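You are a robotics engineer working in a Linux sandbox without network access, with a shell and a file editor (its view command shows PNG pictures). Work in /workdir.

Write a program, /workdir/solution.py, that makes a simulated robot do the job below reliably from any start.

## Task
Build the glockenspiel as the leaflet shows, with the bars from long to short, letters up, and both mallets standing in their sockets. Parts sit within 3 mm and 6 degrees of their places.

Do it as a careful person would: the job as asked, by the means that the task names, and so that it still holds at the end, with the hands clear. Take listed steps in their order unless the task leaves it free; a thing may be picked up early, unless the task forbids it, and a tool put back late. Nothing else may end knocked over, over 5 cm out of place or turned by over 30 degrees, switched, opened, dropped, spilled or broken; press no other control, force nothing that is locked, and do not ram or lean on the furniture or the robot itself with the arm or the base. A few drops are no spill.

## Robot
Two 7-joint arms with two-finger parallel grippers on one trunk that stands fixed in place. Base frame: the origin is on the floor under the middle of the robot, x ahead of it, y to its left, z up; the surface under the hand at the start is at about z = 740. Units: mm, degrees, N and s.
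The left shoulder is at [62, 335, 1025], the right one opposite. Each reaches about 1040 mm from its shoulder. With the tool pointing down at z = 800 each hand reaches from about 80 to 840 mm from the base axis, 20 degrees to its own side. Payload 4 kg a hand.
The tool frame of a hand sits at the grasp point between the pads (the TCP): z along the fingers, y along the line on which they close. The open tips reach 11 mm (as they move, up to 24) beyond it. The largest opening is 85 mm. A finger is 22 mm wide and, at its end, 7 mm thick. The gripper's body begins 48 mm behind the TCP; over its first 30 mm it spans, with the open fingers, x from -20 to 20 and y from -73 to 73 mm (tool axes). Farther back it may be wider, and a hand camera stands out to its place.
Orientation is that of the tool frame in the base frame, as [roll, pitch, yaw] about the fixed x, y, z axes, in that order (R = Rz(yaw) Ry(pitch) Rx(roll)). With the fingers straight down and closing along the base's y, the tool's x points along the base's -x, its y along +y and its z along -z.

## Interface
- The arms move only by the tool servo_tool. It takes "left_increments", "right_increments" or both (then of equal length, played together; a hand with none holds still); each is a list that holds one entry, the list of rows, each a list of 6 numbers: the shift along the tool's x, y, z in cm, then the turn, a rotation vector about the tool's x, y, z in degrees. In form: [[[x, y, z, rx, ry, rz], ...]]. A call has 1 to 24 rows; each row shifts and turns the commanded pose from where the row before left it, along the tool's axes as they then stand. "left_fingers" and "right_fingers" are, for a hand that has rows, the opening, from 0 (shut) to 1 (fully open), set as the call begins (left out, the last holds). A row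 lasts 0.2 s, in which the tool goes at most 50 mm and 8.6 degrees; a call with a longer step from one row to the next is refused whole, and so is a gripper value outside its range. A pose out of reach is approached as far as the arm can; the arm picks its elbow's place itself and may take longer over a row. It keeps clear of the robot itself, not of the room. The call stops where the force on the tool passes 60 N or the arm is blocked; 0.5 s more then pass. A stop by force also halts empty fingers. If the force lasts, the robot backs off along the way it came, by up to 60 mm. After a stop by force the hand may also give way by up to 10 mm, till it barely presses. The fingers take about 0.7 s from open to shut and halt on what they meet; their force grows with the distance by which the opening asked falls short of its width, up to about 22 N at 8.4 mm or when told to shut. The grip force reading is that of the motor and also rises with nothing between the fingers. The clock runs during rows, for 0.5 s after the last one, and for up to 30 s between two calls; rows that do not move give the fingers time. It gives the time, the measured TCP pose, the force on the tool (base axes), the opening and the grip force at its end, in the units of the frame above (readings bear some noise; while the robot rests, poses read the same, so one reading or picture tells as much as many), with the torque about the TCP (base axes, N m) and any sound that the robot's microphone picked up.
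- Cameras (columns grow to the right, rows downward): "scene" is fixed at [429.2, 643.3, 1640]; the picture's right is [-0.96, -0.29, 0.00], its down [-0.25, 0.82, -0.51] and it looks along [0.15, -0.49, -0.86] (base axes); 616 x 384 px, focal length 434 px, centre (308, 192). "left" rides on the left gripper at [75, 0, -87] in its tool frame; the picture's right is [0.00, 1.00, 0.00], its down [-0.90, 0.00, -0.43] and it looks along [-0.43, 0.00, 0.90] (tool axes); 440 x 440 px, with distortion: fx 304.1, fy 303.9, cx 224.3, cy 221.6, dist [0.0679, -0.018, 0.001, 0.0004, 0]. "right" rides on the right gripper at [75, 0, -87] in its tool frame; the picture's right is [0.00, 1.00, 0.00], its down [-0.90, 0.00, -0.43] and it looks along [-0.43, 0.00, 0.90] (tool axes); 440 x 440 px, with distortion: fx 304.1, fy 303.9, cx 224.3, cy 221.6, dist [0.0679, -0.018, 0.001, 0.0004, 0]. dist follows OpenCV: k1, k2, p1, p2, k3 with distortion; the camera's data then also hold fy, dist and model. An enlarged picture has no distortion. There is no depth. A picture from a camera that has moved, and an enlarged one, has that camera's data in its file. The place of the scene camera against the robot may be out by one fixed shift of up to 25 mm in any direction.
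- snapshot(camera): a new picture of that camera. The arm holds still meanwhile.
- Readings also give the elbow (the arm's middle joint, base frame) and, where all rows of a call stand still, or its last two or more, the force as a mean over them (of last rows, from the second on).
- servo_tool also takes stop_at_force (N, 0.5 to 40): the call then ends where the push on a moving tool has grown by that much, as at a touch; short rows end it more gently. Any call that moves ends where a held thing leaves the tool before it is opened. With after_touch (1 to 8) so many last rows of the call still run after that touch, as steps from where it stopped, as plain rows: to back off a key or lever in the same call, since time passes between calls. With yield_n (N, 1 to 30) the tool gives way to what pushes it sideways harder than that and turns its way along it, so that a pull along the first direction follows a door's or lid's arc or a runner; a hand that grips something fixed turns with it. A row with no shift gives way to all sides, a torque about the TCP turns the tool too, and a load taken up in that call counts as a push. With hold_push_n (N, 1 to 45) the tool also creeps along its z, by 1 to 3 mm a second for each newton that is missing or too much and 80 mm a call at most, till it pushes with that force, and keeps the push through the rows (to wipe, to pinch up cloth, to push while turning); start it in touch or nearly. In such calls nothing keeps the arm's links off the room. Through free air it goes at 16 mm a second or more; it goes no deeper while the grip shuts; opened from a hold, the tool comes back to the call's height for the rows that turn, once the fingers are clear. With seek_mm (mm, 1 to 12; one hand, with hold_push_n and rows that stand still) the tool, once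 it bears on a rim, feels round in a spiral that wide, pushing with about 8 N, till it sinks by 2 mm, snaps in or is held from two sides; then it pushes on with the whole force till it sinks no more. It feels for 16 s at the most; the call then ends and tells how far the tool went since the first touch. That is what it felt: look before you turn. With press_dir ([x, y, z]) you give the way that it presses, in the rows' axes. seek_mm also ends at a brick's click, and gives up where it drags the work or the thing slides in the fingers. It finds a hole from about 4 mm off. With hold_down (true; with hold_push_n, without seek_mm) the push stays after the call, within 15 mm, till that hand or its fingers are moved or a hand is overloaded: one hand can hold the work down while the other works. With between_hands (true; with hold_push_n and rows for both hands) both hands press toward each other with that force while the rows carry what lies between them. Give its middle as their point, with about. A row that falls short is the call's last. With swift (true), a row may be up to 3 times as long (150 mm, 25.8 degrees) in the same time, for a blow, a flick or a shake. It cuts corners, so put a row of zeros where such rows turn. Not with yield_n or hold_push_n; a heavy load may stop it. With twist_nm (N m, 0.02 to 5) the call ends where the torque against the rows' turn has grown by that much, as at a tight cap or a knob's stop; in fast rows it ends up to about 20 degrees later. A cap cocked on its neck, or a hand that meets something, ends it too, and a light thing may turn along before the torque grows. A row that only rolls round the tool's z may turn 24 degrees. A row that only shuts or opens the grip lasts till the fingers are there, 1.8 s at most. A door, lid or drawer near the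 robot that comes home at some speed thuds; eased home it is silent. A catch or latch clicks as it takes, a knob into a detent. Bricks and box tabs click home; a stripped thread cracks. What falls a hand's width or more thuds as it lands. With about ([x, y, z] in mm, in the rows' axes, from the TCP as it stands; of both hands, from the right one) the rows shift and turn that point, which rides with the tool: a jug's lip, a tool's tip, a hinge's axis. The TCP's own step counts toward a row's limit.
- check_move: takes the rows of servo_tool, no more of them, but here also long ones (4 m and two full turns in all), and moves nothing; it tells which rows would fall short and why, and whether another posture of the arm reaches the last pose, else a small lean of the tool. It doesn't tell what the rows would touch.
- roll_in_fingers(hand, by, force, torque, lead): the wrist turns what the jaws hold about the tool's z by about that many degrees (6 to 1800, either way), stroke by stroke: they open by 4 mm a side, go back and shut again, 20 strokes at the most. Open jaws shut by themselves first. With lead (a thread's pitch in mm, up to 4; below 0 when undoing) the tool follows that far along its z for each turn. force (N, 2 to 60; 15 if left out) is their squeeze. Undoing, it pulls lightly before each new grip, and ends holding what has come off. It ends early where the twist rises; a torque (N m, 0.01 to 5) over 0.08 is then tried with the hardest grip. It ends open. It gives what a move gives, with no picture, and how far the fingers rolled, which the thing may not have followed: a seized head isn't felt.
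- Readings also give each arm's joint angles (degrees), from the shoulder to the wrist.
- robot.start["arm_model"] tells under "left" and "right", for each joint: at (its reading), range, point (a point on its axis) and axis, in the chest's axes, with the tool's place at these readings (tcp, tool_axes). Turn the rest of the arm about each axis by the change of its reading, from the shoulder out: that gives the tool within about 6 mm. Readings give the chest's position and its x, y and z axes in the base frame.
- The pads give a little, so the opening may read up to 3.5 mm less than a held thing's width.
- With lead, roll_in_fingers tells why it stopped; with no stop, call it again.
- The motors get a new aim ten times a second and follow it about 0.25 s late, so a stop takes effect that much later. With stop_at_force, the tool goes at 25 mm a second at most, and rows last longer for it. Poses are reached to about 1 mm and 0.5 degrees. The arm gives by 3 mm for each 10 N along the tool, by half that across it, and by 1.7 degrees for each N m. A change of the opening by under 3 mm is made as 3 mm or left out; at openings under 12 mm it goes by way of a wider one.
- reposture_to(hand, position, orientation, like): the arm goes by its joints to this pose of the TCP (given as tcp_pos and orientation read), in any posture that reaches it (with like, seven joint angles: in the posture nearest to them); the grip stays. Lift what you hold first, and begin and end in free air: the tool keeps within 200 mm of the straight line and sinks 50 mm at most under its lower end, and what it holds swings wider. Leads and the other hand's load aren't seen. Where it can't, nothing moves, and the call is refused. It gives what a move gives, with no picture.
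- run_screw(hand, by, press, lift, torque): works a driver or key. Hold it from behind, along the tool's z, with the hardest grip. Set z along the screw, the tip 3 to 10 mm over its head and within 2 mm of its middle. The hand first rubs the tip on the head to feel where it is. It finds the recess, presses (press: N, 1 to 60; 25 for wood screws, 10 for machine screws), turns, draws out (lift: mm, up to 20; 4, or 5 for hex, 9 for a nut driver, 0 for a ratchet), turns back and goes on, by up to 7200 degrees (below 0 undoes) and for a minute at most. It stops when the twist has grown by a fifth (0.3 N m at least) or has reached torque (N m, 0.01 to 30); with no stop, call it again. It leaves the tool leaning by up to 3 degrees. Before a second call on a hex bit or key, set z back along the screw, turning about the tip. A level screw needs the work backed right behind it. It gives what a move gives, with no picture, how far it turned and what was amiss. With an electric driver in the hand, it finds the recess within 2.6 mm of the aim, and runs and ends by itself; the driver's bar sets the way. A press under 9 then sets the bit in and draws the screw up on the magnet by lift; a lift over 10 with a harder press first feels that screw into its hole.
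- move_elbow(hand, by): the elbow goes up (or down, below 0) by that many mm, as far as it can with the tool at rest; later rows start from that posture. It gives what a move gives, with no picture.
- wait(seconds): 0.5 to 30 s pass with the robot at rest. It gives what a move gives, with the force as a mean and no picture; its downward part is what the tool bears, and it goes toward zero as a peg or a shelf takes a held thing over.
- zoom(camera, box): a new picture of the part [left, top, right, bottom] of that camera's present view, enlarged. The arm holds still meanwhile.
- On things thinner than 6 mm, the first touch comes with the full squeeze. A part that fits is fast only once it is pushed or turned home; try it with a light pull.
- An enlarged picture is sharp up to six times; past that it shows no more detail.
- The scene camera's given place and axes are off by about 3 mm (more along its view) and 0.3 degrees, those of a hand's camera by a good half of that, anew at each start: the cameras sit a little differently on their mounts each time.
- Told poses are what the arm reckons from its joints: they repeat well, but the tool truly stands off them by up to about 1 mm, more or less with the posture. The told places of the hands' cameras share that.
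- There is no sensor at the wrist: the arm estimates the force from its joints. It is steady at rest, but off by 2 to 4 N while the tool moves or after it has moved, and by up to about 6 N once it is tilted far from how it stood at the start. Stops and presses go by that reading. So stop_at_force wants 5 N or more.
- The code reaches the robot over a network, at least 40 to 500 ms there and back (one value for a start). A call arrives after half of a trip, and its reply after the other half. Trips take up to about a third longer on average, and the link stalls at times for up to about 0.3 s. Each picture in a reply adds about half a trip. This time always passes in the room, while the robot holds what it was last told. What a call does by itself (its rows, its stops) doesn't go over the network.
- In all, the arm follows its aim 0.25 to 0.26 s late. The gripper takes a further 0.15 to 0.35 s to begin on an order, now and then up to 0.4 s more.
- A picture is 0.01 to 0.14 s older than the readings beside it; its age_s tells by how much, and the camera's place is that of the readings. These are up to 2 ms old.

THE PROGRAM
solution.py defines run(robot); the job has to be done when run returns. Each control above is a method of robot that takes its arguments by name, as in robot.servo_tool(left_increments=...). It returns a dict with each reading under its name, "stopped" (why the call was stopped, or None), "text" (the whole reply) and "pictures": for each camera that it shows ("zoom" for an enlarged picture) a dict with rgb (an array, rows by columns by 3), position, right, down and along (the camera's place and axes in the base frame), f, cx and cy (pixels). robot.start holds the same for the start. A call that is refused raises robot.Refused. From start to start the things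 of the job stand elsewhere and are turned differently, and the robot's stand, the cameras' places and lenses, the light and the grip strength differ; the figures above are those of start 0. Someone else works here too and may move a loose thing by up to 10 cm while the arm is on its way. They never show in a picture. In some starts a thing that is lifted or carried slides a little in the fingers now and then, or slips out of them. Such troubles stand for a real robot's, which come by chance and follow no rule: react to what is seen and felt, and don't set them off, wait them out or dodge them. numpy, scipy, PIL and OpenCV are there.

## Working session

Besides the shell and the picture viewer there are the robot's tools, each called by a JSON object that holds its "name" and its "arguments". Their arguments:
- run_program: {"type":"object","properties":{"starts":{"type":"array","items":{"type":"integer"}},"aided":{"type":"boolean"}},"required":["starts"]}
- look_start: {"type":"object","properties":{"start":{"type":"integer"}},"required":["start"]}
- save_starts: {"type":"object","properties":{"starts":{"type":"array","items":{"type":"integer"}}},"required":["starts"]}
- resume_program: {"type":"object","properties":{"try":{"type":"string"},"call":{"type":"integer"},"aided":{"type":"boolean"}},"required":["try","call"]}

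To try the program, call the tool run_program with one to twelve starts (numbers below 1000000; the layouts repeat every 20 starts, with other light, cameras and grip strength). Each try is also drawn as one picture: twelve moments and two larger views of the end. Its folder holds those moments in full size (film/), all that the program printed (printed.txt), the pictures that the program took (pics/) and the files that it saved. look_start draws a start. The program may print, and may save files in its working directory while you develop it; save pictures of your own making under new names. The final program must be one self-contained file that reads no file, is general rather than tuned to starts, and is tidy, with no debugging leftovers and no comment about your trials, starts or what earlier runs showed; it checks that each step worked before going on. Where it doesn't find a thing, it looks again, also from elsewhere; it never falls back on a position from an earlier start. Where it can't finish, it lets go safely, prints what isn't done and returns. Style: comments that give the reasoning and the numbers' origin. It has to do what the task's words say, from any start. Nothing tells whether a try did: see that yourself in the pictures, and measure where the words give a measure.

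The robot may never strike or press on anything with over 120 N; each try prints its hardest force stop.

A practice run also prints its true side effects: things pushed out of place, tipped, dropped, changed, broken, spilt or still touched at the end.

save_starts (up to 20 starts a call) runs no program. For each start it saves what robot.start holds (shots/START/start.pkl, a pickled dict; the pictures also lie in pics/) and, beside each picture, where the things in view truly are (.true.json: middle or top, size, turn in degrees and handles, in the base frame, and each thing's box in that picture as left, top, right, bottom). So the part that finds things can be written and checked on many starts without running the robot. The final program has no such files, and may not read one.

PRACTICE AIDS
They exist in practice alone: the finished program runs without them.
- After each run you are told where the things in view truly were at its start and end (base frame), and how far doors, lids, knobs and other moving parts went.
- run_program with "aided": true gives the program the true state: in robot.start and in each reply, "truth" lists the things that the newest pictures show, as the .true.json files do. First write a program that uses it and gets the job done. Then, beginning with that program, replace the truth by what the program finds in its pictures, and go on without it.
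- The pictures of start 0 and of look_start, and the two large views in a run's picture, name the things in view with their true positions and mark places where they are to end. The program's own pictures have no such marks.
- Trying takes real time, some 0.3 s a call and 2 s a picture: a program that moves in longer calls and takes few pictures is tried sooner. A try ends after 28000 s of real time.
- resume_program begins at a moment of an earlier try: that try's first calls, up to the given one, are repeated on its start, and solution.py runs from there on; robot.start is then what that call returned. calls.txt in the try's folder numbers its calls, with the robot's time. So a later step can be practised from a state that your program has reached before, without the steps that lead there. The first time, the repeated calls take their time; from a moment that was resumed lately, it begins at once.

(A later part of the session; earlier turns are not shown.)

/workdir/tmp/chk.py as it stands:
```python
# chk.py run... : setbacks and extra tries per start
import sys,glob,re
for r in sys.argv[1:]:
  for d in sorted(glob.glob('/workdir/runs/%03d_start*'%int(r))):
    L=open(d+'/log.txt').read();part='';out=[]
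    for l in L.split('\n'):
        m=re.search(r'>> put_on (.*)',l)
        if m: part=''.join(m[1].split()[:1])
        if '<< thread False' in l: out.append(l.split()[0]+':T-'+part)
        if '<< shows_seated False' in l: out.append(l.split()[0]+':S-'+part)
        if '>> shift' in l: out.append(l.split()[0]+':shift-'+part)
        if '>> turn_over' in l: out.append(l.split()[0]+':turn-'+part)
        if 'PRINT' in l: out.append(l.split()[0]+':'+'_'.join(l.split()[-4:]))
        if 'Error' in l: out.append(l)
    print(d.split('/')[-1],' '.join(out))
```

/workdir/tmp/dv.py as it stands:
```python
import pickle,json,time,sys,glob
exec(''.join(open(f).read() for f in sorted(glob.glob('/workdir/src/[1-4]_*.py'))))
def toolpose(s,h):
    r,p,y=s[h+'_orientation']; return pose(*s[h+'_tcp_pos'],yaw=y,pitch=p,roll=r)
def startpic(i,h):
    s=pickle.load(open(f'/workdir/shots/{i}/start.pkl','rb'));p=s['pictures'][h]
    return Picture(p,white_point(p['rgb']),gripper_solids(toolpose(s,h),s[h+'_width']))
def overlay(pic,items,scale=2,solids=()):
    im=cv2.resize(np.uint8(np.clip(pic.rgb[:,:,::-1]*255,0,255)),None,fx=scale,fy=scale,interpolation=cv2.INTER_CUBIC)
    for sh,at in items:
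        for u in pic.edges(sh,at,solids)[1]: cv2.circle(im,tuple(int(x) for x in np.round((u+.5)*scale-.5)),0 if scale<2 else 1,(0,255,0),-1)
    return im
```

{"name": "run_program", "arguments": {"starts": [54,55,56,57,58,59,60,61,62,63]}}

```text
start 54: the program ran to its end; ended at 730 s after 382 calls; force stops 0; side effects: none; picture: runs/036_start54/film.png
truly, at the start (base frame, mm): glockenspiel frame middle [633.0, -32.0, 763.0], turned -169.0 degrees; pin rail middle [629.0, -211.0, 747.0], turned 3.0 degrees; pin rail middle [629.0, -360.0, 768.0], turned 4.0 degrees; long red chime bar middle [687.0, 265.0, 756.0], turned -90.0 degrees; long orange chime bar middle [523.0, 265.0, 756.0], turned -90.0 degrees; long yellow chime bar middle [540.0, -263.0, 756.0], turned -86.0 degrees; long green chime bar middle [523.0, 165.0, 756.0], turned -90.0 degrees; teal chime bar middle [687.0, 365.0, 756.0], turned -90.0 degrees; blue chime bar middle [523.0, 365.0, 756.0], turned -90.0 degrees; purple chime bar middle [687.0, 165.0, 756.0], turned -90.0 degrees; short red chime bar middle [523.0, 215.0, 756.0], turned -90.0 degrees; short orange chime bar middle [687.0, 315.0, 756.0], turned -90.0 degrees; short yellow chime bar middle [523.0, 315.0, 756.0], turned -90.0 degrees; short green chime bar middle [687.0, 215.0, 756.0], turned -90.0 degrees; wooden mallet middle [630.0, -412.0, 757.0], turned -86.0 degrees; wooden mallet middle [633.0, -457.0, 757.0], turned -86.0 degrees
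truly, at the end (base frame, mm): glockenspiel frame middle [633.0, -31.0, 763.0], turned -169.0 degrees; pin rail middle [624.0, 20.0, 784.0], turned -166.0 degrees; pin rail middle [635.0, -37.0, 784.0], turned 7.0 degrees; long red chime bar middle [749.0, 14.0, 786.0], turned -170.0 degrees; long orange chime bar middle [726.0, 10.0, 786.0], turned -169.0 degrees; long yellow chime bar middle [702.0, 5.0, 786.0], turned -169.0 degrees; long green chime bar middle [678.0, 0.0, 786.0], turned -170.0 degrees; teal chime bar middle [653.0, -5.0, 786.0], turned -170.0 degrees; blue chime bar middle [629.0, -9.0, 786.0], turned -169.0 degrees; purple chime bar middle [605.0, -14.0, 786.0], turned -169.0 degrees; short red chime bar middle [581.0, -18.0, 786.0], turned -169.0 degrees; short orange chime bar middle [557.0, -23.0, 786.0], turned -170.0 degrees; short yellow chime bar middle [533.0, -27.0, 786.0], turned -169.0 degrees; short green chime bar middle [508.0, -32.0, 786.0], turned -169.0 degrees; wooden mallet middle [516.0, -109.0, 834.0], turned -143.0 degrees; wooden mallet middle [561.0, -102.0, 834.0], turned -141.0 degrees
The glockenspiel is built.

start 55: the program ran to its end; ended at 598 s after 367 calls; force stops 0; side effects: none; picture: runs/036_start55/film.png
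truly, at the start (base frame, mm): glockenspiel frame middle [572.0, -10.0, 763.0], turned -180.0 degrees; pin rail middle [550.0, -256.0, 768.0], turned 10.0 degrees; pin rail middle [559.0, -306.0, 768.0], turned 10.0 degrees; long red chime bar middle [648.0, 314.0, 756.0], turned -91.0 degrees; long orange chime bar middle [485.0, 318.0, 756.0], turned -91.0 degrees; long yellow chime bar middle [460.0, -219.0, 756.0], turned -80.0 degrees; long green chime bar middle [482.0, 218.0, 756.0], turned -91.0 degrees; teal chime bar middle [651.0, 414.0, 756.0], turned -91.0 degrees; blue chime bar middle [487.0, 418.0, 756.0], turned -91.0 degrees; purple chime bar middle [646.0, 214.0, 756.0], turned -91.0 degrees; short red chime bar middle [483.0, 268.0, 756.0], turned -91.0 degrees; short orange chime bar middle [650.0, 364.0, 756.0], turned -91.0 degrees; short yellow chime bar middle [486.0, 368.0, 756.0], turned -91.0 degrees; short green chime bar middle [647.0, 264.0, 756.0], turned -91.0 degrees; wooden mallet middle [566.0, -358.0, 757.0], turned -80.0 degrees; wooden mallet middle [574.0, -402.0, 757.0], turned -80.0 degrees
truly, at the end (base frame, mm): glockenspiel frame middle [573.0, -10.0, 763.0], turned -179.0 degrees; pin rail middle [573.0, -16.0, 784.0], turned -3.0 degrees; pin rail middle [573.0, 42.0, 784.0], turned 4.0 degrees; long red chime bar middle [696.0, 14.0, 786.0], turned 179.0 degrees; long orange chime bar middle [671.0, 14.0, 786.0], turned -179.0 degrees; long yellow chime bar middle [647.0, 13.0, 786.0], turned -180.0 degrees; long green chime bar middle [622.0, 13.0, 786.0], turned 180.0 degrees; teal chime bar middle [597.0, 13.0, 786.0], turned -180.0 degrees; blue chime bar middle [573.0, 12.0, 786.0], turned -180.0 degrees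; purple chime bar middle [549.0, 12.0, 786.0], turned -180.0 degrees; short red chime bar middle [524.0, 12.0, 786.0], turned 180.0 degrees; short orange chime bar middle [500.0, 12.0, 786.0], turned -180.0 degrees; short yellow chime bar middle [475.0, 11.0, 786.0], turned 180.0 degrees; short green chime bar middle [451.0, 11.0, 786.0], turned -180.0 degrees; wooden mallet middle [442.0, -68.0, 834.0], turned -138.0 degrees; wooden mallet middle [491.0, -66.0, 834.0], turned -139.0 degrees
the pin rail no longer lies where it was seen
The glockenspiel is built.

start 56: the program ran to its end; ended at 605 s after 359 calls; force stops 0; side effects: none; picture: runs/036_start56/film.png
truly, at the start (base frame, mm): glockenspiel frame middle [523.0, -27.0, 763.0], turned -154.0 degrees; pin rail middle [512.0, -301.0, 768.0], turned -6.0 degrees; pin rail middle [507.0, -351.0, 768.0], turned -6.0 degrees; long red chime bar middle [587.0, 265.0, 756.0], turned -90.0 degrees; long orange chime bar middle [423.0, 265.0, 756.0], turned -90.0 degrees; long yellow chime bar middle [436.0, -240.0, 756.0], turned -96.0 degrees; long green chime bar middle [423.0, 165.0, 756.0], turned -90.0 degrees; teal chime bar middle [587.0, 365.0, 756.0], turned -90.0 degrees; blue chime bar middle [423.0, 365.0, 756.0], turned -90.0 degrees; purple chime bar middle [587.0, 165.0, 756.0], turned -90.0 degrees; short red chime bar middle [423.0, 215.0, 756.0], turned -90.0 degrees; short orange chime bar middle [587.0, 315.0, 756.0], turned -90.0 degrees; short yellow chime bar middle [423.0, 315.0, 756.0], turned -90.0 degrees; short green chime bar middle [587.0, 215.0, 756.0], turned -90.0 degrees; wooden mallet middle [499.0, -403.0, 757.0], turned -96.0 degrees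; wooden mallet middle [494.0, -447.0, 757.0], turned -96.0 degrees
truly, at the end (base frame, mm): glockenspiel frame middle [521.0, -27.0, 763.0], turned -154.0 degrees; pin rail middle [499.0, 19.0, 784.0], turned 29.0 degrees; pin rail middle [524.0, -33.0, 784.0], turned 23.0 degrees; long red chime bar middle [622.0, 46.0, 786.0], turned -154.0 degrees; long orange chime bar middle [600.0, 35.0, 786.0], turned -154.0 degrees; long yellow chime bar middle [578.0, 25.0, 786.0], turned -154.0 degrees; long green chime bar middle [556.0, 14.0, 786.0], turned -154.0 degrees; teal chime bar middle [533.0, 3.0, 786.0], turned -154.0 degrees; blue chime bar middle [511.0, -7.0, 786.0], turned -154.0 degrees; purple chime bar middle [490.0, -19.0, 786.0], turned -154.0 degrees; short red chime bar middle [468.0, -29.0, 786.0], turned -155.0 degrees; short orange chime bar middle [446.0, -40.0, 786.0], turned -154.0 degrees; short yellow chime bar middle [424.0, -50.0, 786.0], turned -154.0 degrees; short green chime bar middle [401.0, -62.0, 786.0], turned -154.0 degrees; wooden mallet middle [426.0, -134.0, 834.0], turned -143.0 degrees; wooden mallet middle [472.0, -115.0, 834.0], turned -143.0 degrees
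The glockenspiel is built.

start 57: the program ran to its end; ended at 808 s after 431 calls; force stops 0; side effects: none; picture: runs/036_start57/film.png
truly, at the start (base frame, mm): glockenspiel frame middle [485.0, 106.0, 763.0], turned 1.0 degrees; pin rail middle [434.0, -193.0, 768.0], turned -170.0 degrees; pin rail middle [461.0, -255.0, 768.0], turned 6.0 degrees; long red chime bar middle [527.0, 362.0, 756.0], turned -93.0 degrees; long orange chime bar middle [363.0, 370.0, 756.0], turned -93.0 degrees; long yellow chime bar middle [368.0, -161.0, 756.0], turned -84.0 degrees; long green chime bar middle [358.0, 270.0, 756.0], turned -93.0 degrees; teal chime bar middle [531.0, 462.0, 756.0], turned -93.0 degrees; blue chime bar middle [367.0, 469.0, 756.0], turned -93.0 degrees; purple chime bar middle [522.0, 262.0, 756.0], turned -93.0 degrees; short red chime bar middle [361.0, 320.0, 756.0], turned -93.0 degrees; short orange chime bar middle [529.0, 412.0, 756.0], turned -93.0 degrees; short yellow chime bar middle [365.0, 419.0, 756.0], turned -93.0 degrees; short green chime bar middle [524.0, 312.0, 756.0], turned -93.0 degrees; wooden mallet middle [464.0, -307.0, 757.0], turned -84.0 degrees; wooden mallet middle [468.0, -352.0, 757.0], turned -84.0 degrees
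truly, at the end (base frame, mm): glockenspiel frame middle [485.0, 108.0, 763.0], turned 1.0 degrees; pin rail middle [485.0, 114.0, 784.0], turned 178.0 degrees; pin rail middle [487.0, 56.0, 784.0], turned 5.0 degrees; long red chime bar middle [363.0, 82.0, 786.0], turned 1.0 degrees; long orange chime bar middle [388.0, 83.0, 786.0], turned 2.0 degrees; long yellow chime bar middle [413.0, 83.0, 786.0], turned 1.0 degrees; long green chime bar middle [437.0, 85.0, 786.0], turned 2.0 degrees; teal chime bar middle [462.0, 84.0, 786.0], turned 2.0 degrees; blue chime bar middle [485.0, 85.0, 786.0], turned 1.0 degrees; purple chime bar middle [510.0, 86.0, 786.0], turned 2.0 degrees; short red chime bar middle [535.0, 86.0, 786.0], turned 2.0 degrees; short orange chime bar middle [559.0, 87.0, 786.0], turned 2.0 degrees; short yellow chime bar middle [584.0, 88.0, 786.0], turned 2.0 degrees; short green chime bar middle [609.0, 88.0, 786.0], turned 2.0 degrees; wooden mallet middle [569.0, 164.0, 834.0], turned 29.0 degrees; wooden mallet middle [612.0, 167.0, 834.0], turned -92.0 degrees
the 85 mm yellow bar no longer lies where it was seen
The glockenspiel is built.

start 58: the program ran to its end; ended at 780 s after 428 calls; force stops 0; side effects: none; picture: runs/036_start58/film.png
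truly, at the start (base frame, mm): glockenspiel frame middle [453.0, -61.0, 763.0], turned -180.0 degrees; pin rail middle [434.0, -270.0, 768.0], turned -4.0 degrees; pin rail middle [458.0, -355.0, 768.0], turned -3.0 degrees; long red chime bar middle [529.0, 272.0, 756.0], turned -88.0 degrees; long orange chime bar middle [365.0, 265.0, 756.0], turned -88.0 degrees; long yellow chime bar middle [382.0, -247.0, 756.0], turned -93.0 degrees; long green chime bar middle [369.0, 165.0, 756.0], turned -88.0 degrees; teal chime bar middle [524.0, 372.0, 756.0], turned -88.0 degrees; blue chime bar middle [361.0, 365.0, 756.0], turned -88.0 degrees; purple chime bar middle [533.0, 172.0, 756.0], turned -88.0 degrees; short red chime bar middle [367.0, 215.0, 756.0], turned -88.0 degrees; short orange chime bar middle [527.0, 322.0, 756.0], turned -88.0 degrees; short yellow chime bar middle [363.0, 315.0, 756.0], turned -88.0 degrees; short green chime bar middle [531.0, 222.0, 756.0], turned -88.0 degrees; wooden mallet middle [452.0, -407.0, 757.0], turned -94.0 degrees; wooden mallet middle [449.0, -452.0, 757.0], turned -94.0 degrees
truly, at the end (base frame, mm): glockenspiel frame middle [452.0, -59.0, 763.0], turned -180.0 degrees; pin rail middle [452.0, -66.0, 784.0], turned -3.0 degrees; pin rail middle [452.0, -8.0, 784.0], turned 4.0 degrees; long red chime bar middle [575.0, -36.0, 786.0], turned -180.0 degrees; long orange chime bar middle [551.0, -36.0, 786.0], turned -180.0 degrees; long yellow chime bar middle [526.0, -37.0, 786.0], turned -180.0 degrees; long green chime bar middle [502.0, -37.0, 786.0], turned -180.0 degrees; teal chime bar middle [476.0, -36.0, 786.0], turned -179.0 degrees; blue chime bar middle [452.0, -37.0, 786.0], turned -180.0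 degrees; purple chime bar middle [428.0, -37.0, 786.0], turned -180.0 degrees; short red chime bar middle [403.0, -37.0, 786.0], turned -180.0 degrees; short orange chime bar middle [379.0, -37.0, 786.0], turned -180.0 degrees; short yellow chime bar middle [354.0, -37.0, 786.0], turned -179.0 degrees; short green chime bar middle [330.0, -37.0, 786.0], turned 180.0 degrees; wooden mallet middle [367.0, -114.0, 834.0], turned 26.0 degrees; rail and mallet board middle [458.0, -351.0, 748.0], turned -93.0 degrees
the 85 mm yellow bar slipped out of the fingers
the 80 mm green bar slipped out of the fingers
the 80 mm green bar slipped out of the fingers
The glockenspiel is built.

start 59: the program ran to its end; ended at 778 s after 373 calls; force stops 0; side effects: none; picture: runs/036_start59/film.png
truly, at the start (base frame, mm): glockenspiel frame middle [575.0, -79.0, 763.0], turned 151.0 degrees; pin rail middle [594.0, -325.0, 768.0], turned 5.0 degrees; pin rail middle [533.0, -391.0, 768.0], turned -2.0 degrees; long red chime bar middle [650.0, 217.0, 756.0], turned -89.0 degrees; long orange chime bar middle [486.0, 214.0, 756.0], turned -89.0 degrees; long yellow chime bar middle [455.0, -285.0, 756.0], turned -92.0 degrees; long green chime bar middle [489.0, 114.0, 756.0], turned -89.0 degrees; teal chime bar middle [648.0, 317.0, 756.0], turned -89.0 degrees; blue chime bar middle [484.0, 314.0, 756.0], turned -89.0 degrees; purple chime bar middle [653.0, 118.0, 756.0], turned -89.0 degrees; short red chime bar middle [488.0, 164.0, 756.0], turned -89.0 degrees; short orange chime bar middle [649.0, 267.0, 756.0], turned -89.0 degrees; short yellow chime bar middle [485.0, 264.0, 756.0], turned -89.0 degrees; short green chime bar middle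 [652.0, 167.0, 756.0], turned -89.0 degrees; wooden mallet middle [528.0, -443.0, 757.0], turned -92.0 degrees; wooden mallet middle [526.0, -488.0, 757.0], turned -92.0 degrees
truly, at the end (base frame, mm): glockenspiel frame middle [573.0, -78.0, 763.0], turned 151.0 degrees; pin rail middle [599.0, -33.0, 784.0], turned 154.0 degrees; pin rail middle [570.0, -84.0, 784.0], turned -32.0 degrees; long red chime bar middle [691.0, -118.0, 786.0], turned 151.0 degrees; long orange chime bar middle [671.0, -106.0, 786.0], turned 151.0 degrees; long yellow chime bar middle [649.0, -94.0, 786.0], turned 151.0 degrees; long green chime bar middle [627.0, -83.0, 786.0], turned 151.0 degrees; teal chime bar middle [606.0, -71.0, 786.0], turned 151.0 degrees; blue chime bar middle [584.0, -59.0, 786.0], turned 151.0 degrees; purple chime bar middle [563.0, -47.0, 786.0], turned 151.0 degrees; short red chime bar middle [542.0, -36.0, 786.0], turned 151.0 degrees; short orange chime bar middle [520.0, -23.0, 786.0], turned 151.0 degrees; short yellow chime bar middle [499.0, -12.0, 786.0], turned 151.0 degrees; short green chime bar middle [478.0, 0.0, 786.0], turned 151.0 degrees; wooden mallet middle [433.0, -63.0, 834.0], turned -138.0 degrees; wooden mallet middle [473.0, -83.0, 834.0], turned 26.0 degrees
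The glockenspiel is built.

start 60: the program ran to its end; ended at 684 s after 363 calls; force stops 0; side effects: none; picture: runs/036_start60/film.png
truly, at the start (base frame, mm): glockenspiel frame middle [611.0, 57.0, 763.0], turned -40.0 degrees; pin rail middle [600.0, -219.0, 768.0], turned -7.0 degrees; pin rail middle [594.0, -269.0, 768.0], turned -7.0 degrees; long red chime bar middle [686.0, 371.0, 756.0], turned -92.0 degrees; long orange chime bar middle [522.0, 376.0, 756.0], turned -92.0 degrees; long yellow chime bar middle [525.0, -157.0, 756.0], turned -97.0 degrees; long green chime bar middle [519.0, 277.0, 756.0], turned -92.0 degrees; teal chime bar middle [689.0, 471.0, 756.0], turned -92.0 degrees; blue chime bar middle [525.0, 476.0, 756.0], turned -92.0 degrees; purple chime bar middle [683.0, 271.0, 756.0], turned -92.0 degrees; short red chime bar middle [520.0, 326.0, 756.0], turned -92.0 degrees; short orange chime bar middle [687.0, 421.0, 756.0], turned -92.0 degrees; short yellow chime bar middle [523.0, 426.0, 756.0], turned -92.0 degrees; short green chime bar middle [684.0, 321.0, 756.0], turned -92.0 degrees; wooden mallet middle [586.0, -321.0, 757.0], turned -97.0 degrees; wooden mallet middle [580.0, -366.0, 757.0], turned -97.0 degrees
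truly, at the end (base frame, mm): glockenspiel frame middle [612.0, 56.0, 763.0], turned -40.0 degrees; pin rail middle [579.0, 17.0, 784.0], turned 143.0 degrees; pin rail middle [616.0, 61.0, 784.0], turned 137.0 degrees; long red chime bar middle [504.0, 118.0, 786.0], turned -40.0 degrees; long orange chime bar middle [523.0, 102.0, 786.0], turned -40.0 degrees; long yellow chime bar middle [542.0, 86.0, 786.0], turned -40.0 degrees; long green chime bar middle [561.0, 70.0, 786.0], turned -40.0 degrees; teal chime bar middle [579.0, 55.0, 786.0], turned -40.0 degrees; blue chime bar middle [597.0, 39.0, 786.0], turned -40.0 degrees; purple chime bar middle [617.0, 22.0, 786.0], turned -40.0 degrees; short red chime bar middle [635.0, 7.0, 786.0], turned -40.0 degrees; short orange chime bar middle [655.0, -8.0, 786.0], turned -40.0 degrees; short yellow chime bar middle [673.0, -24.0, 786.0], turned -40.0 degrees; short green chime bar middle [692.0, -40.0, 786.0], turned -39.0 degrees; wooden mallet middle [713.0, 42.0, 834.0], turned -104.0 degrees; wooden mallet middle [748.0, 15.0, 834.0], turned 1.0 degrees
The glockenspiel is built.

start 61: the program ran to its end; ended at 622 s after 371 calls; force stops 0; side effects: none; picture: runs/036_start61/film.png
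truly, at the start (base frame, mm): glockenspiel frame middle [556.0, -57.0, 763.0], turned -24.0 degrees; pin rail middle [555.0, -318.0, 768.0], turned 0.0 degrees; pin rail middle [555.0, -368.0, 768.0], turned 0.0 degrees; long red chime bar middle [642.0, 269.0, 756.0], turned -88.0 degrees; long orange chime bar middle [478.0, 262.0, 756.0], turned -88.0 degrees; long yellow chime bar middle [473.0, -265.0, 756.0], turned -90.0 degrees; long green chime bar middle [482.0, 162.0, 756.0], turned -88.0 degrees; teal chime bar middle [638.0, 369.0, 756.0], turned -88.0 degrees; blue chime bar middle [474.0, 362.0, 756.0], turned -88.0 degrees; purple chime bar middle [646.0, 169.0, 756.0], turned -88.0 degrees; short red chime bar middle [480.0, 212.0, 756.0], turned -88.0 degrees; short orange chime bar middle [640.0, 319.0, 756.0], turned -88.0 degrees; short yellow chime bar middle [476.0, 312.0, 756.0], turned -88.0 degrees; short green chime bar middle [644.0, 219.0, 756.0], turned -88.0 degrees; wooden mallet middle [552.0, -421.0, 757.0], turned -90.0 degrees; wooden mallet middle [552.0, -466.0, 757.0], turned -90.0 degrees
truly, at the end (base frame, mm): glockenspiel frame middle [557.0, -57.0, 763.0], turned -24.0 degrees; pin rail middle [559.0, -52.0, 784.0], turned -27.0 degrees; pin rail middle [536.0, -105.0, 784.0], turned -20.0 degrees; long red chime bar middle [436.0, -29.0, 786.0], turned -23.0 degrees; long orange chime bar middle [458.0, -39.0, 786.0], turned -23.0 degrees; long yellow chime bar middle [481.0, -48.0, 786.0], turned -24.0 degrees; long green chime bar middle [503.0, -58.0, 786.0], turned -23.0 degrees; teal chime bar middle [526.0, -68.0, 786.0], turned -24.0 degrees; blue chime bar middle [548.0, -79.0, 786.0], turned -24.0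 degrees; purple chime bar middle [571.0, -88.0, 786.0], turned -24.0 degrees; short red chime bar middle [593.0, -98.0, 786.0], turned -23.0 degrees; short orange chime bar middle [616.0, -108.0, 786.0], turned -23.0 degrees; short yellow chime bar middle [638.0, -117.0, 786.0], turned -23.0 degrees; short green chime bar middle [660.0, -128.0, 786.0], turned -23.0 degrees; wooden mallet middle [698.0, -59.0, 834.0], turned -117.0 degrees; wooden mallet middle [658.0, -41.0, 834.0], turned -133.0 degrees
The glockenspiel is built.

start 62: the program ran to its end; ended at 669 s after 351 calls; force stops 0; side effects: none; picture: runs/036_start62/film.png
truly, at the start (base frame, mm): glockenspiel frame middle [544.0, 2.0, 763.0], turned 103.0 degrees; pin rail middle [513.0, -277.0, 768.0], turned 8.0 degrees; pin rail middle [544.0, -319.0, 768.0], turned 2.0 degrees; long red chime bar middle [637.0, 315.0, 756.0], turned -90.0 degrees; long orange chime bar middle [473.0, 315.0, 756.0], turned -90.0 degrees; long yellow chime bar middle [458.0, -219.0, 756.0], turned -88.0 degrees; long green chime bar middle [473.0, 215.0, 756.0], turned -90.0 degrees; teal chime bar middle [637.0, 415.0, 756.0], turned -90.0 degrees; blue chime bar middle [473.0, 415.0, 756.0], turned -90.0 degrees; purple chime bar middle [637.0, 215.0, 756.0], turned -90.0 degrees; short red chime bar middle [473.0, 265.0, 756.0], turned -90.0 degrees; short orange chime bar middle [637.0, 365.0, 756.0], turned -90.0 degrees; short yellow chime bar middle [473.0, 365.0, 756.0], turned -90.0 degrees; short green chime bar middle [637.0, 265.0, 756.0], turned -90.0 degrees; wooden mallet middle [544.0, -371.0, 757.0], turned -88.0 degrees; wooden mallet middle [545.0, -416.0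, 757.0], turned -88.0 degrees
truly, at the end (base frame, mm): glockenspiel frame middle [544.0, 3.0, 763.0], turned 103.0 degrees; pin rail middle [594.0, 15.0, 784.0], turned 107.0 degrees; pin rail middle [538.0, 1.0, 784.0], turned 100.0 degrees; long red chime bar middle [595.0, -111.0, 786.0], turned 103.0 degrees; long orange chime bar middle [589.0, -88.0, 786.0], turned 103.0 degrees; long yellow chime bar middle [583.0, -64.0, 786.0], turned 104.0 degrees; long green chime bar middle [577.0, -40.0, 786.0], turned 104.0 degrees; teal chime bar middle [572.0, -16.0, 786.0], turned 103.0 degrees; blue chime bar middle [566.0, 8.0, 786.0], turned 103.0 degrees; purple chime bar middle [561.0, 32.0, 786.0], turned 103.0 degrees; short red chime bar middle [554.0, 55.0, 786.0], turned 103.0 degrees; short orange chime bar middle [549.0, 79.0, 786.0], turned 103.0 degrees; short yellow chime bar middle [544.0, 103.0, 786.0], turned 103.0 degrees; short green chime bar middle [537.0, 127.0, 786.0], turned 104.0 degrees; wooden mallet middle [462.0, 118.0, 834.0], turned 40.0 degrees; wooden mallet middle [472.0, 73.0, 834.0], turned 39.0 degrees
The glockenspiel is built.

start 63: the program ran to its end; ended at 706 s after 374 calls; force stops 0; side effects: none; picture: runs/036_start63/film.png
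truly, at the start (base frame, mm): glockenspiel frame middle [555.0, 53.0, 763.0], turned 90.0 degrees; pin rail middle [505.0, -218.0, 768.0], turned 0.0 degrees; pin rail middle [505.0, -268.0, 768.0], turned 0.0 degrees; long red chime bar middle [587.0, 362.0, 756.0], turned -91.0 degrees; long orange chime bar middle [423.0, 364.0, 756.0], turned -91.0 degrees; long yellow chime bar middle [423.0, -165.0, 756.0], turned -90.0 degrees; long green chime bar middle [422.0, 264.0, 756.0], turned -91.0 degrees; teal chime bar middle [589.0, 462.0, 756.0], turned -91.0 degrees; blue chime bar middle [425.0, 464.0, 756.0], turned -91.0 degrees; purple chime bar middle [586.0, 262.0, 756.0], turned -91.0 degrees; short red chime bar middle [423.0, 314.0, 756.0], turned -91.0 degrees; short orange chime bar middle [588.0, 412.0, 756.0], turned -91.0 degrees; short yellow chime bar middle [424.0, 414.0, 756.0], turned -91.0 degrees; short green chime bar middle [587.0, 312.0, 756.0], turned -91.0 degrees; wooden mallet middle [502.0, -321.0, 757.0], turned -90.0 degrees; wooden mallet middle [502.0, -366.0, 757.0], turned -90.0 degrees
truly, at the end (base frame, mm): glockenspiel frame middle [556.0, 54.0, 763.0], turned 89.0 degrees; pin rail middle [608.0, 53.0, 784.0], turned -88.0 degrees; pin rail middle [550.0, 54.0, 784.0], turned -94.0 degrees; long yellow chime bar middle [578.0, -20.0, 786.0], turned 89.0 degrees; long green chime bar middle [578.0, 4.0, 786.0], turned 89.0 degrees; teal chime bar middle [578.0, 29.0, 786.0], turned 89.0 degrees; blue chime bar middle [579.0, 53.0, 786.0], turned 89.0 degrees; purple chime bar middle [580.0, 78.0, 786.0], turned 89.0 degrees; short red chime bar middle [580.0, 103.0, 786.0], turned 89.0 degrees; short orange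 chime bar middle [580.0, 127.0, 786.0], turned 89.0 degrees; short yellow chime bar middle [580.0, 151.0, 786.0], turned 89.0 degrees; short green chime bar middle [581.0, 176.0, 786.0], turned 89.0 degrees; wooden mallet middle [505.0, 184.0, 834.0], turned 40.0 degrees; wooden mallet middle [502.0, 142.0, 834.0], turned 40.0 degrees; closet door middle [377.0, -666.0, 1056.0], slid to 880.0 (shut 0.0, open 880.0); chime bar board middle [505.0, 363.0, 747.0], turned -91.0 degrees
truly, parts that move: closet door slides from 0 (shut) to 880 (open) mm: 880 at the start, 880 to 880 on the way, 880 at the end
The glockenspiel is built.
```

```bash
cd /workdir && python3 tmp/chk.py 36 && cat tmp/ml.sh && cat tmp/ov.py && ls
```

```text
036_start54 104:shift-pin 604:T-mallet 725:The_glockenspiel_is_built.
036_start55 116:where_it_was_seen 147:shift-pin 593:The_glockenspiel_is_built.
036_start56 601:The_glockenspiel_is_built.
036_start57 159:T-pin 592:shift-85 601:where_it_was_seen 803:The_glockenspiel_is_built.
036_start58 527:out_of_the_fingers 588:out_of_the_fingers 612:out_of_the_fingers 622:shift-80 775:The_glockenspiel_is_built.
036_start59 171:shift-130 773:The_glockenspiel_is_built.
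036_start60 599:shift-mallet 679:The_glockenspiel_is_built.
036_start61 618:The_glockenspiel_is_built.
036_start62 664:The_glockenspiel_is_built.
036_start63 701:The_glockenspiel_is_built.
#!/bin/bash
# ml.sh run start... : mallet events
r=$1; shift
for s in "$@"; do d=/workdir/runs/$(printf %03d $r)_start$s; t=$(grep -m1 'put_on mallet' $d/log.txt | awk '{print $1}'); echo -n "$s: "
awk -v t=$t '$1+0>=t' $d/log.txt | grep -E "held|see_foot|mallet's (end|head)|<< thread|>> seize|DROP|<< shows_seated|PRINT" | sed -E "s/.*mallet's (end|head) q=([0-9.]+).*/h\2/; s/.*held \[([-0-9.]+) [-0-9.]+ ([-0-9.]+)\|[-0-9.]+ ([-0-9.]+) .*/(\1 \2 \3)/; s/.*fit ([0-9]+) see_foot /\1F/; s/.*thread F.*/X/; s/.*thread T.*/D/; s/.*seize.*/|/; s/.*DROP/DROP/; s/.*shows_seated (.).*/S\1/; s/.*PRINT.* ([^ ]+ [^ ]+)$/\"\1\"/" | tr '\n' ' '; echo; done
# ov.py rundir scale cols n n n : overlay the fits of those looks
exec(open('/workdir/tmp/dv.py').read())
def getpic(d,n):
    p=Picture.__new__(Picture);p.__dict__=pickle.load(open('%s/p%03d.pkl'%(d,n),'rb'));p.rgb=np.float32(p.rgb);p.hsv=cv2.cvtColor(cv2.GaussianBlur(p.rgb,(0,0),.7),cv2.COLOR_RGB2HSV);return p
def mk(d):
    s=globals()[d[0]](*([d[1]] if d[1] is not None else []))
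    if d[0]=='Frame': s.fitted=[(mk(p),a) for p,a in d[2]]
    return s
def rundir(k): return glob.glob('/workdir/runs/%03d_start%s'%(int(k.split('/')[0]),(k.split('/')+['*'])[1]))[0]
if __name__=='__main__' and sys.argv[0].endswith('ov.py'):
    d=rundir(sys.argv[1]);sc=float(sys.argv[2]);cols=int(sys.argv[3]);F=pickle.load(open(d+'/fits.pkl','rb'));ims=[]
    for n in map(int,sys.argv[4:]):
        p=getpic(d,n);im=overlay(p,[],sc);best={}
        for f in F:
            if f[0]==n and f[2][0] not in('MalletEnd','MalletHead') and f[1]!='exact_seat' and (f[1]!='locate' or f[5]>.5): best[(f[1],f[2][0],f[2][1],tuple(np.round(f[4][:2,3]/30)) if f[1]=='locate' else 0)]=f
        for f in best.values():
            for u in p.edges(mk(f[2]),f[4],f[6])[1]: cv2.circle(im,tuple(int(x) for x in np.round((u+.5)*sc-.5)),0 if sc<1.9 else 1,(0,255,0) if f[1]!='see_load' else (255,0,255),-1)
        cv2.putText(im,str(n),(3,20),0,.7,(0,255,255),2);ims.append(im)
    while len(ims)%cols: ims.append(im*0)
    cv2.imwrite('/workdir/tmp/a.png',np.vstack([np.hstack(ims[k:k+cols]) for k in range(0,len(ims),cols)]))
__pycache__
build.sh
pics
runs
shots
solution.py
src
start0
tmp
```

```bash
cd /workdir && wc -l src/*.py solution.py
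```

```text
   337 src/1_parts.py
   364 src/2_vision.py
   226 src/3_arm.py
   792 src/4_build.py
   154 src/debug.py
  1873 solution.py
  3746 total
```

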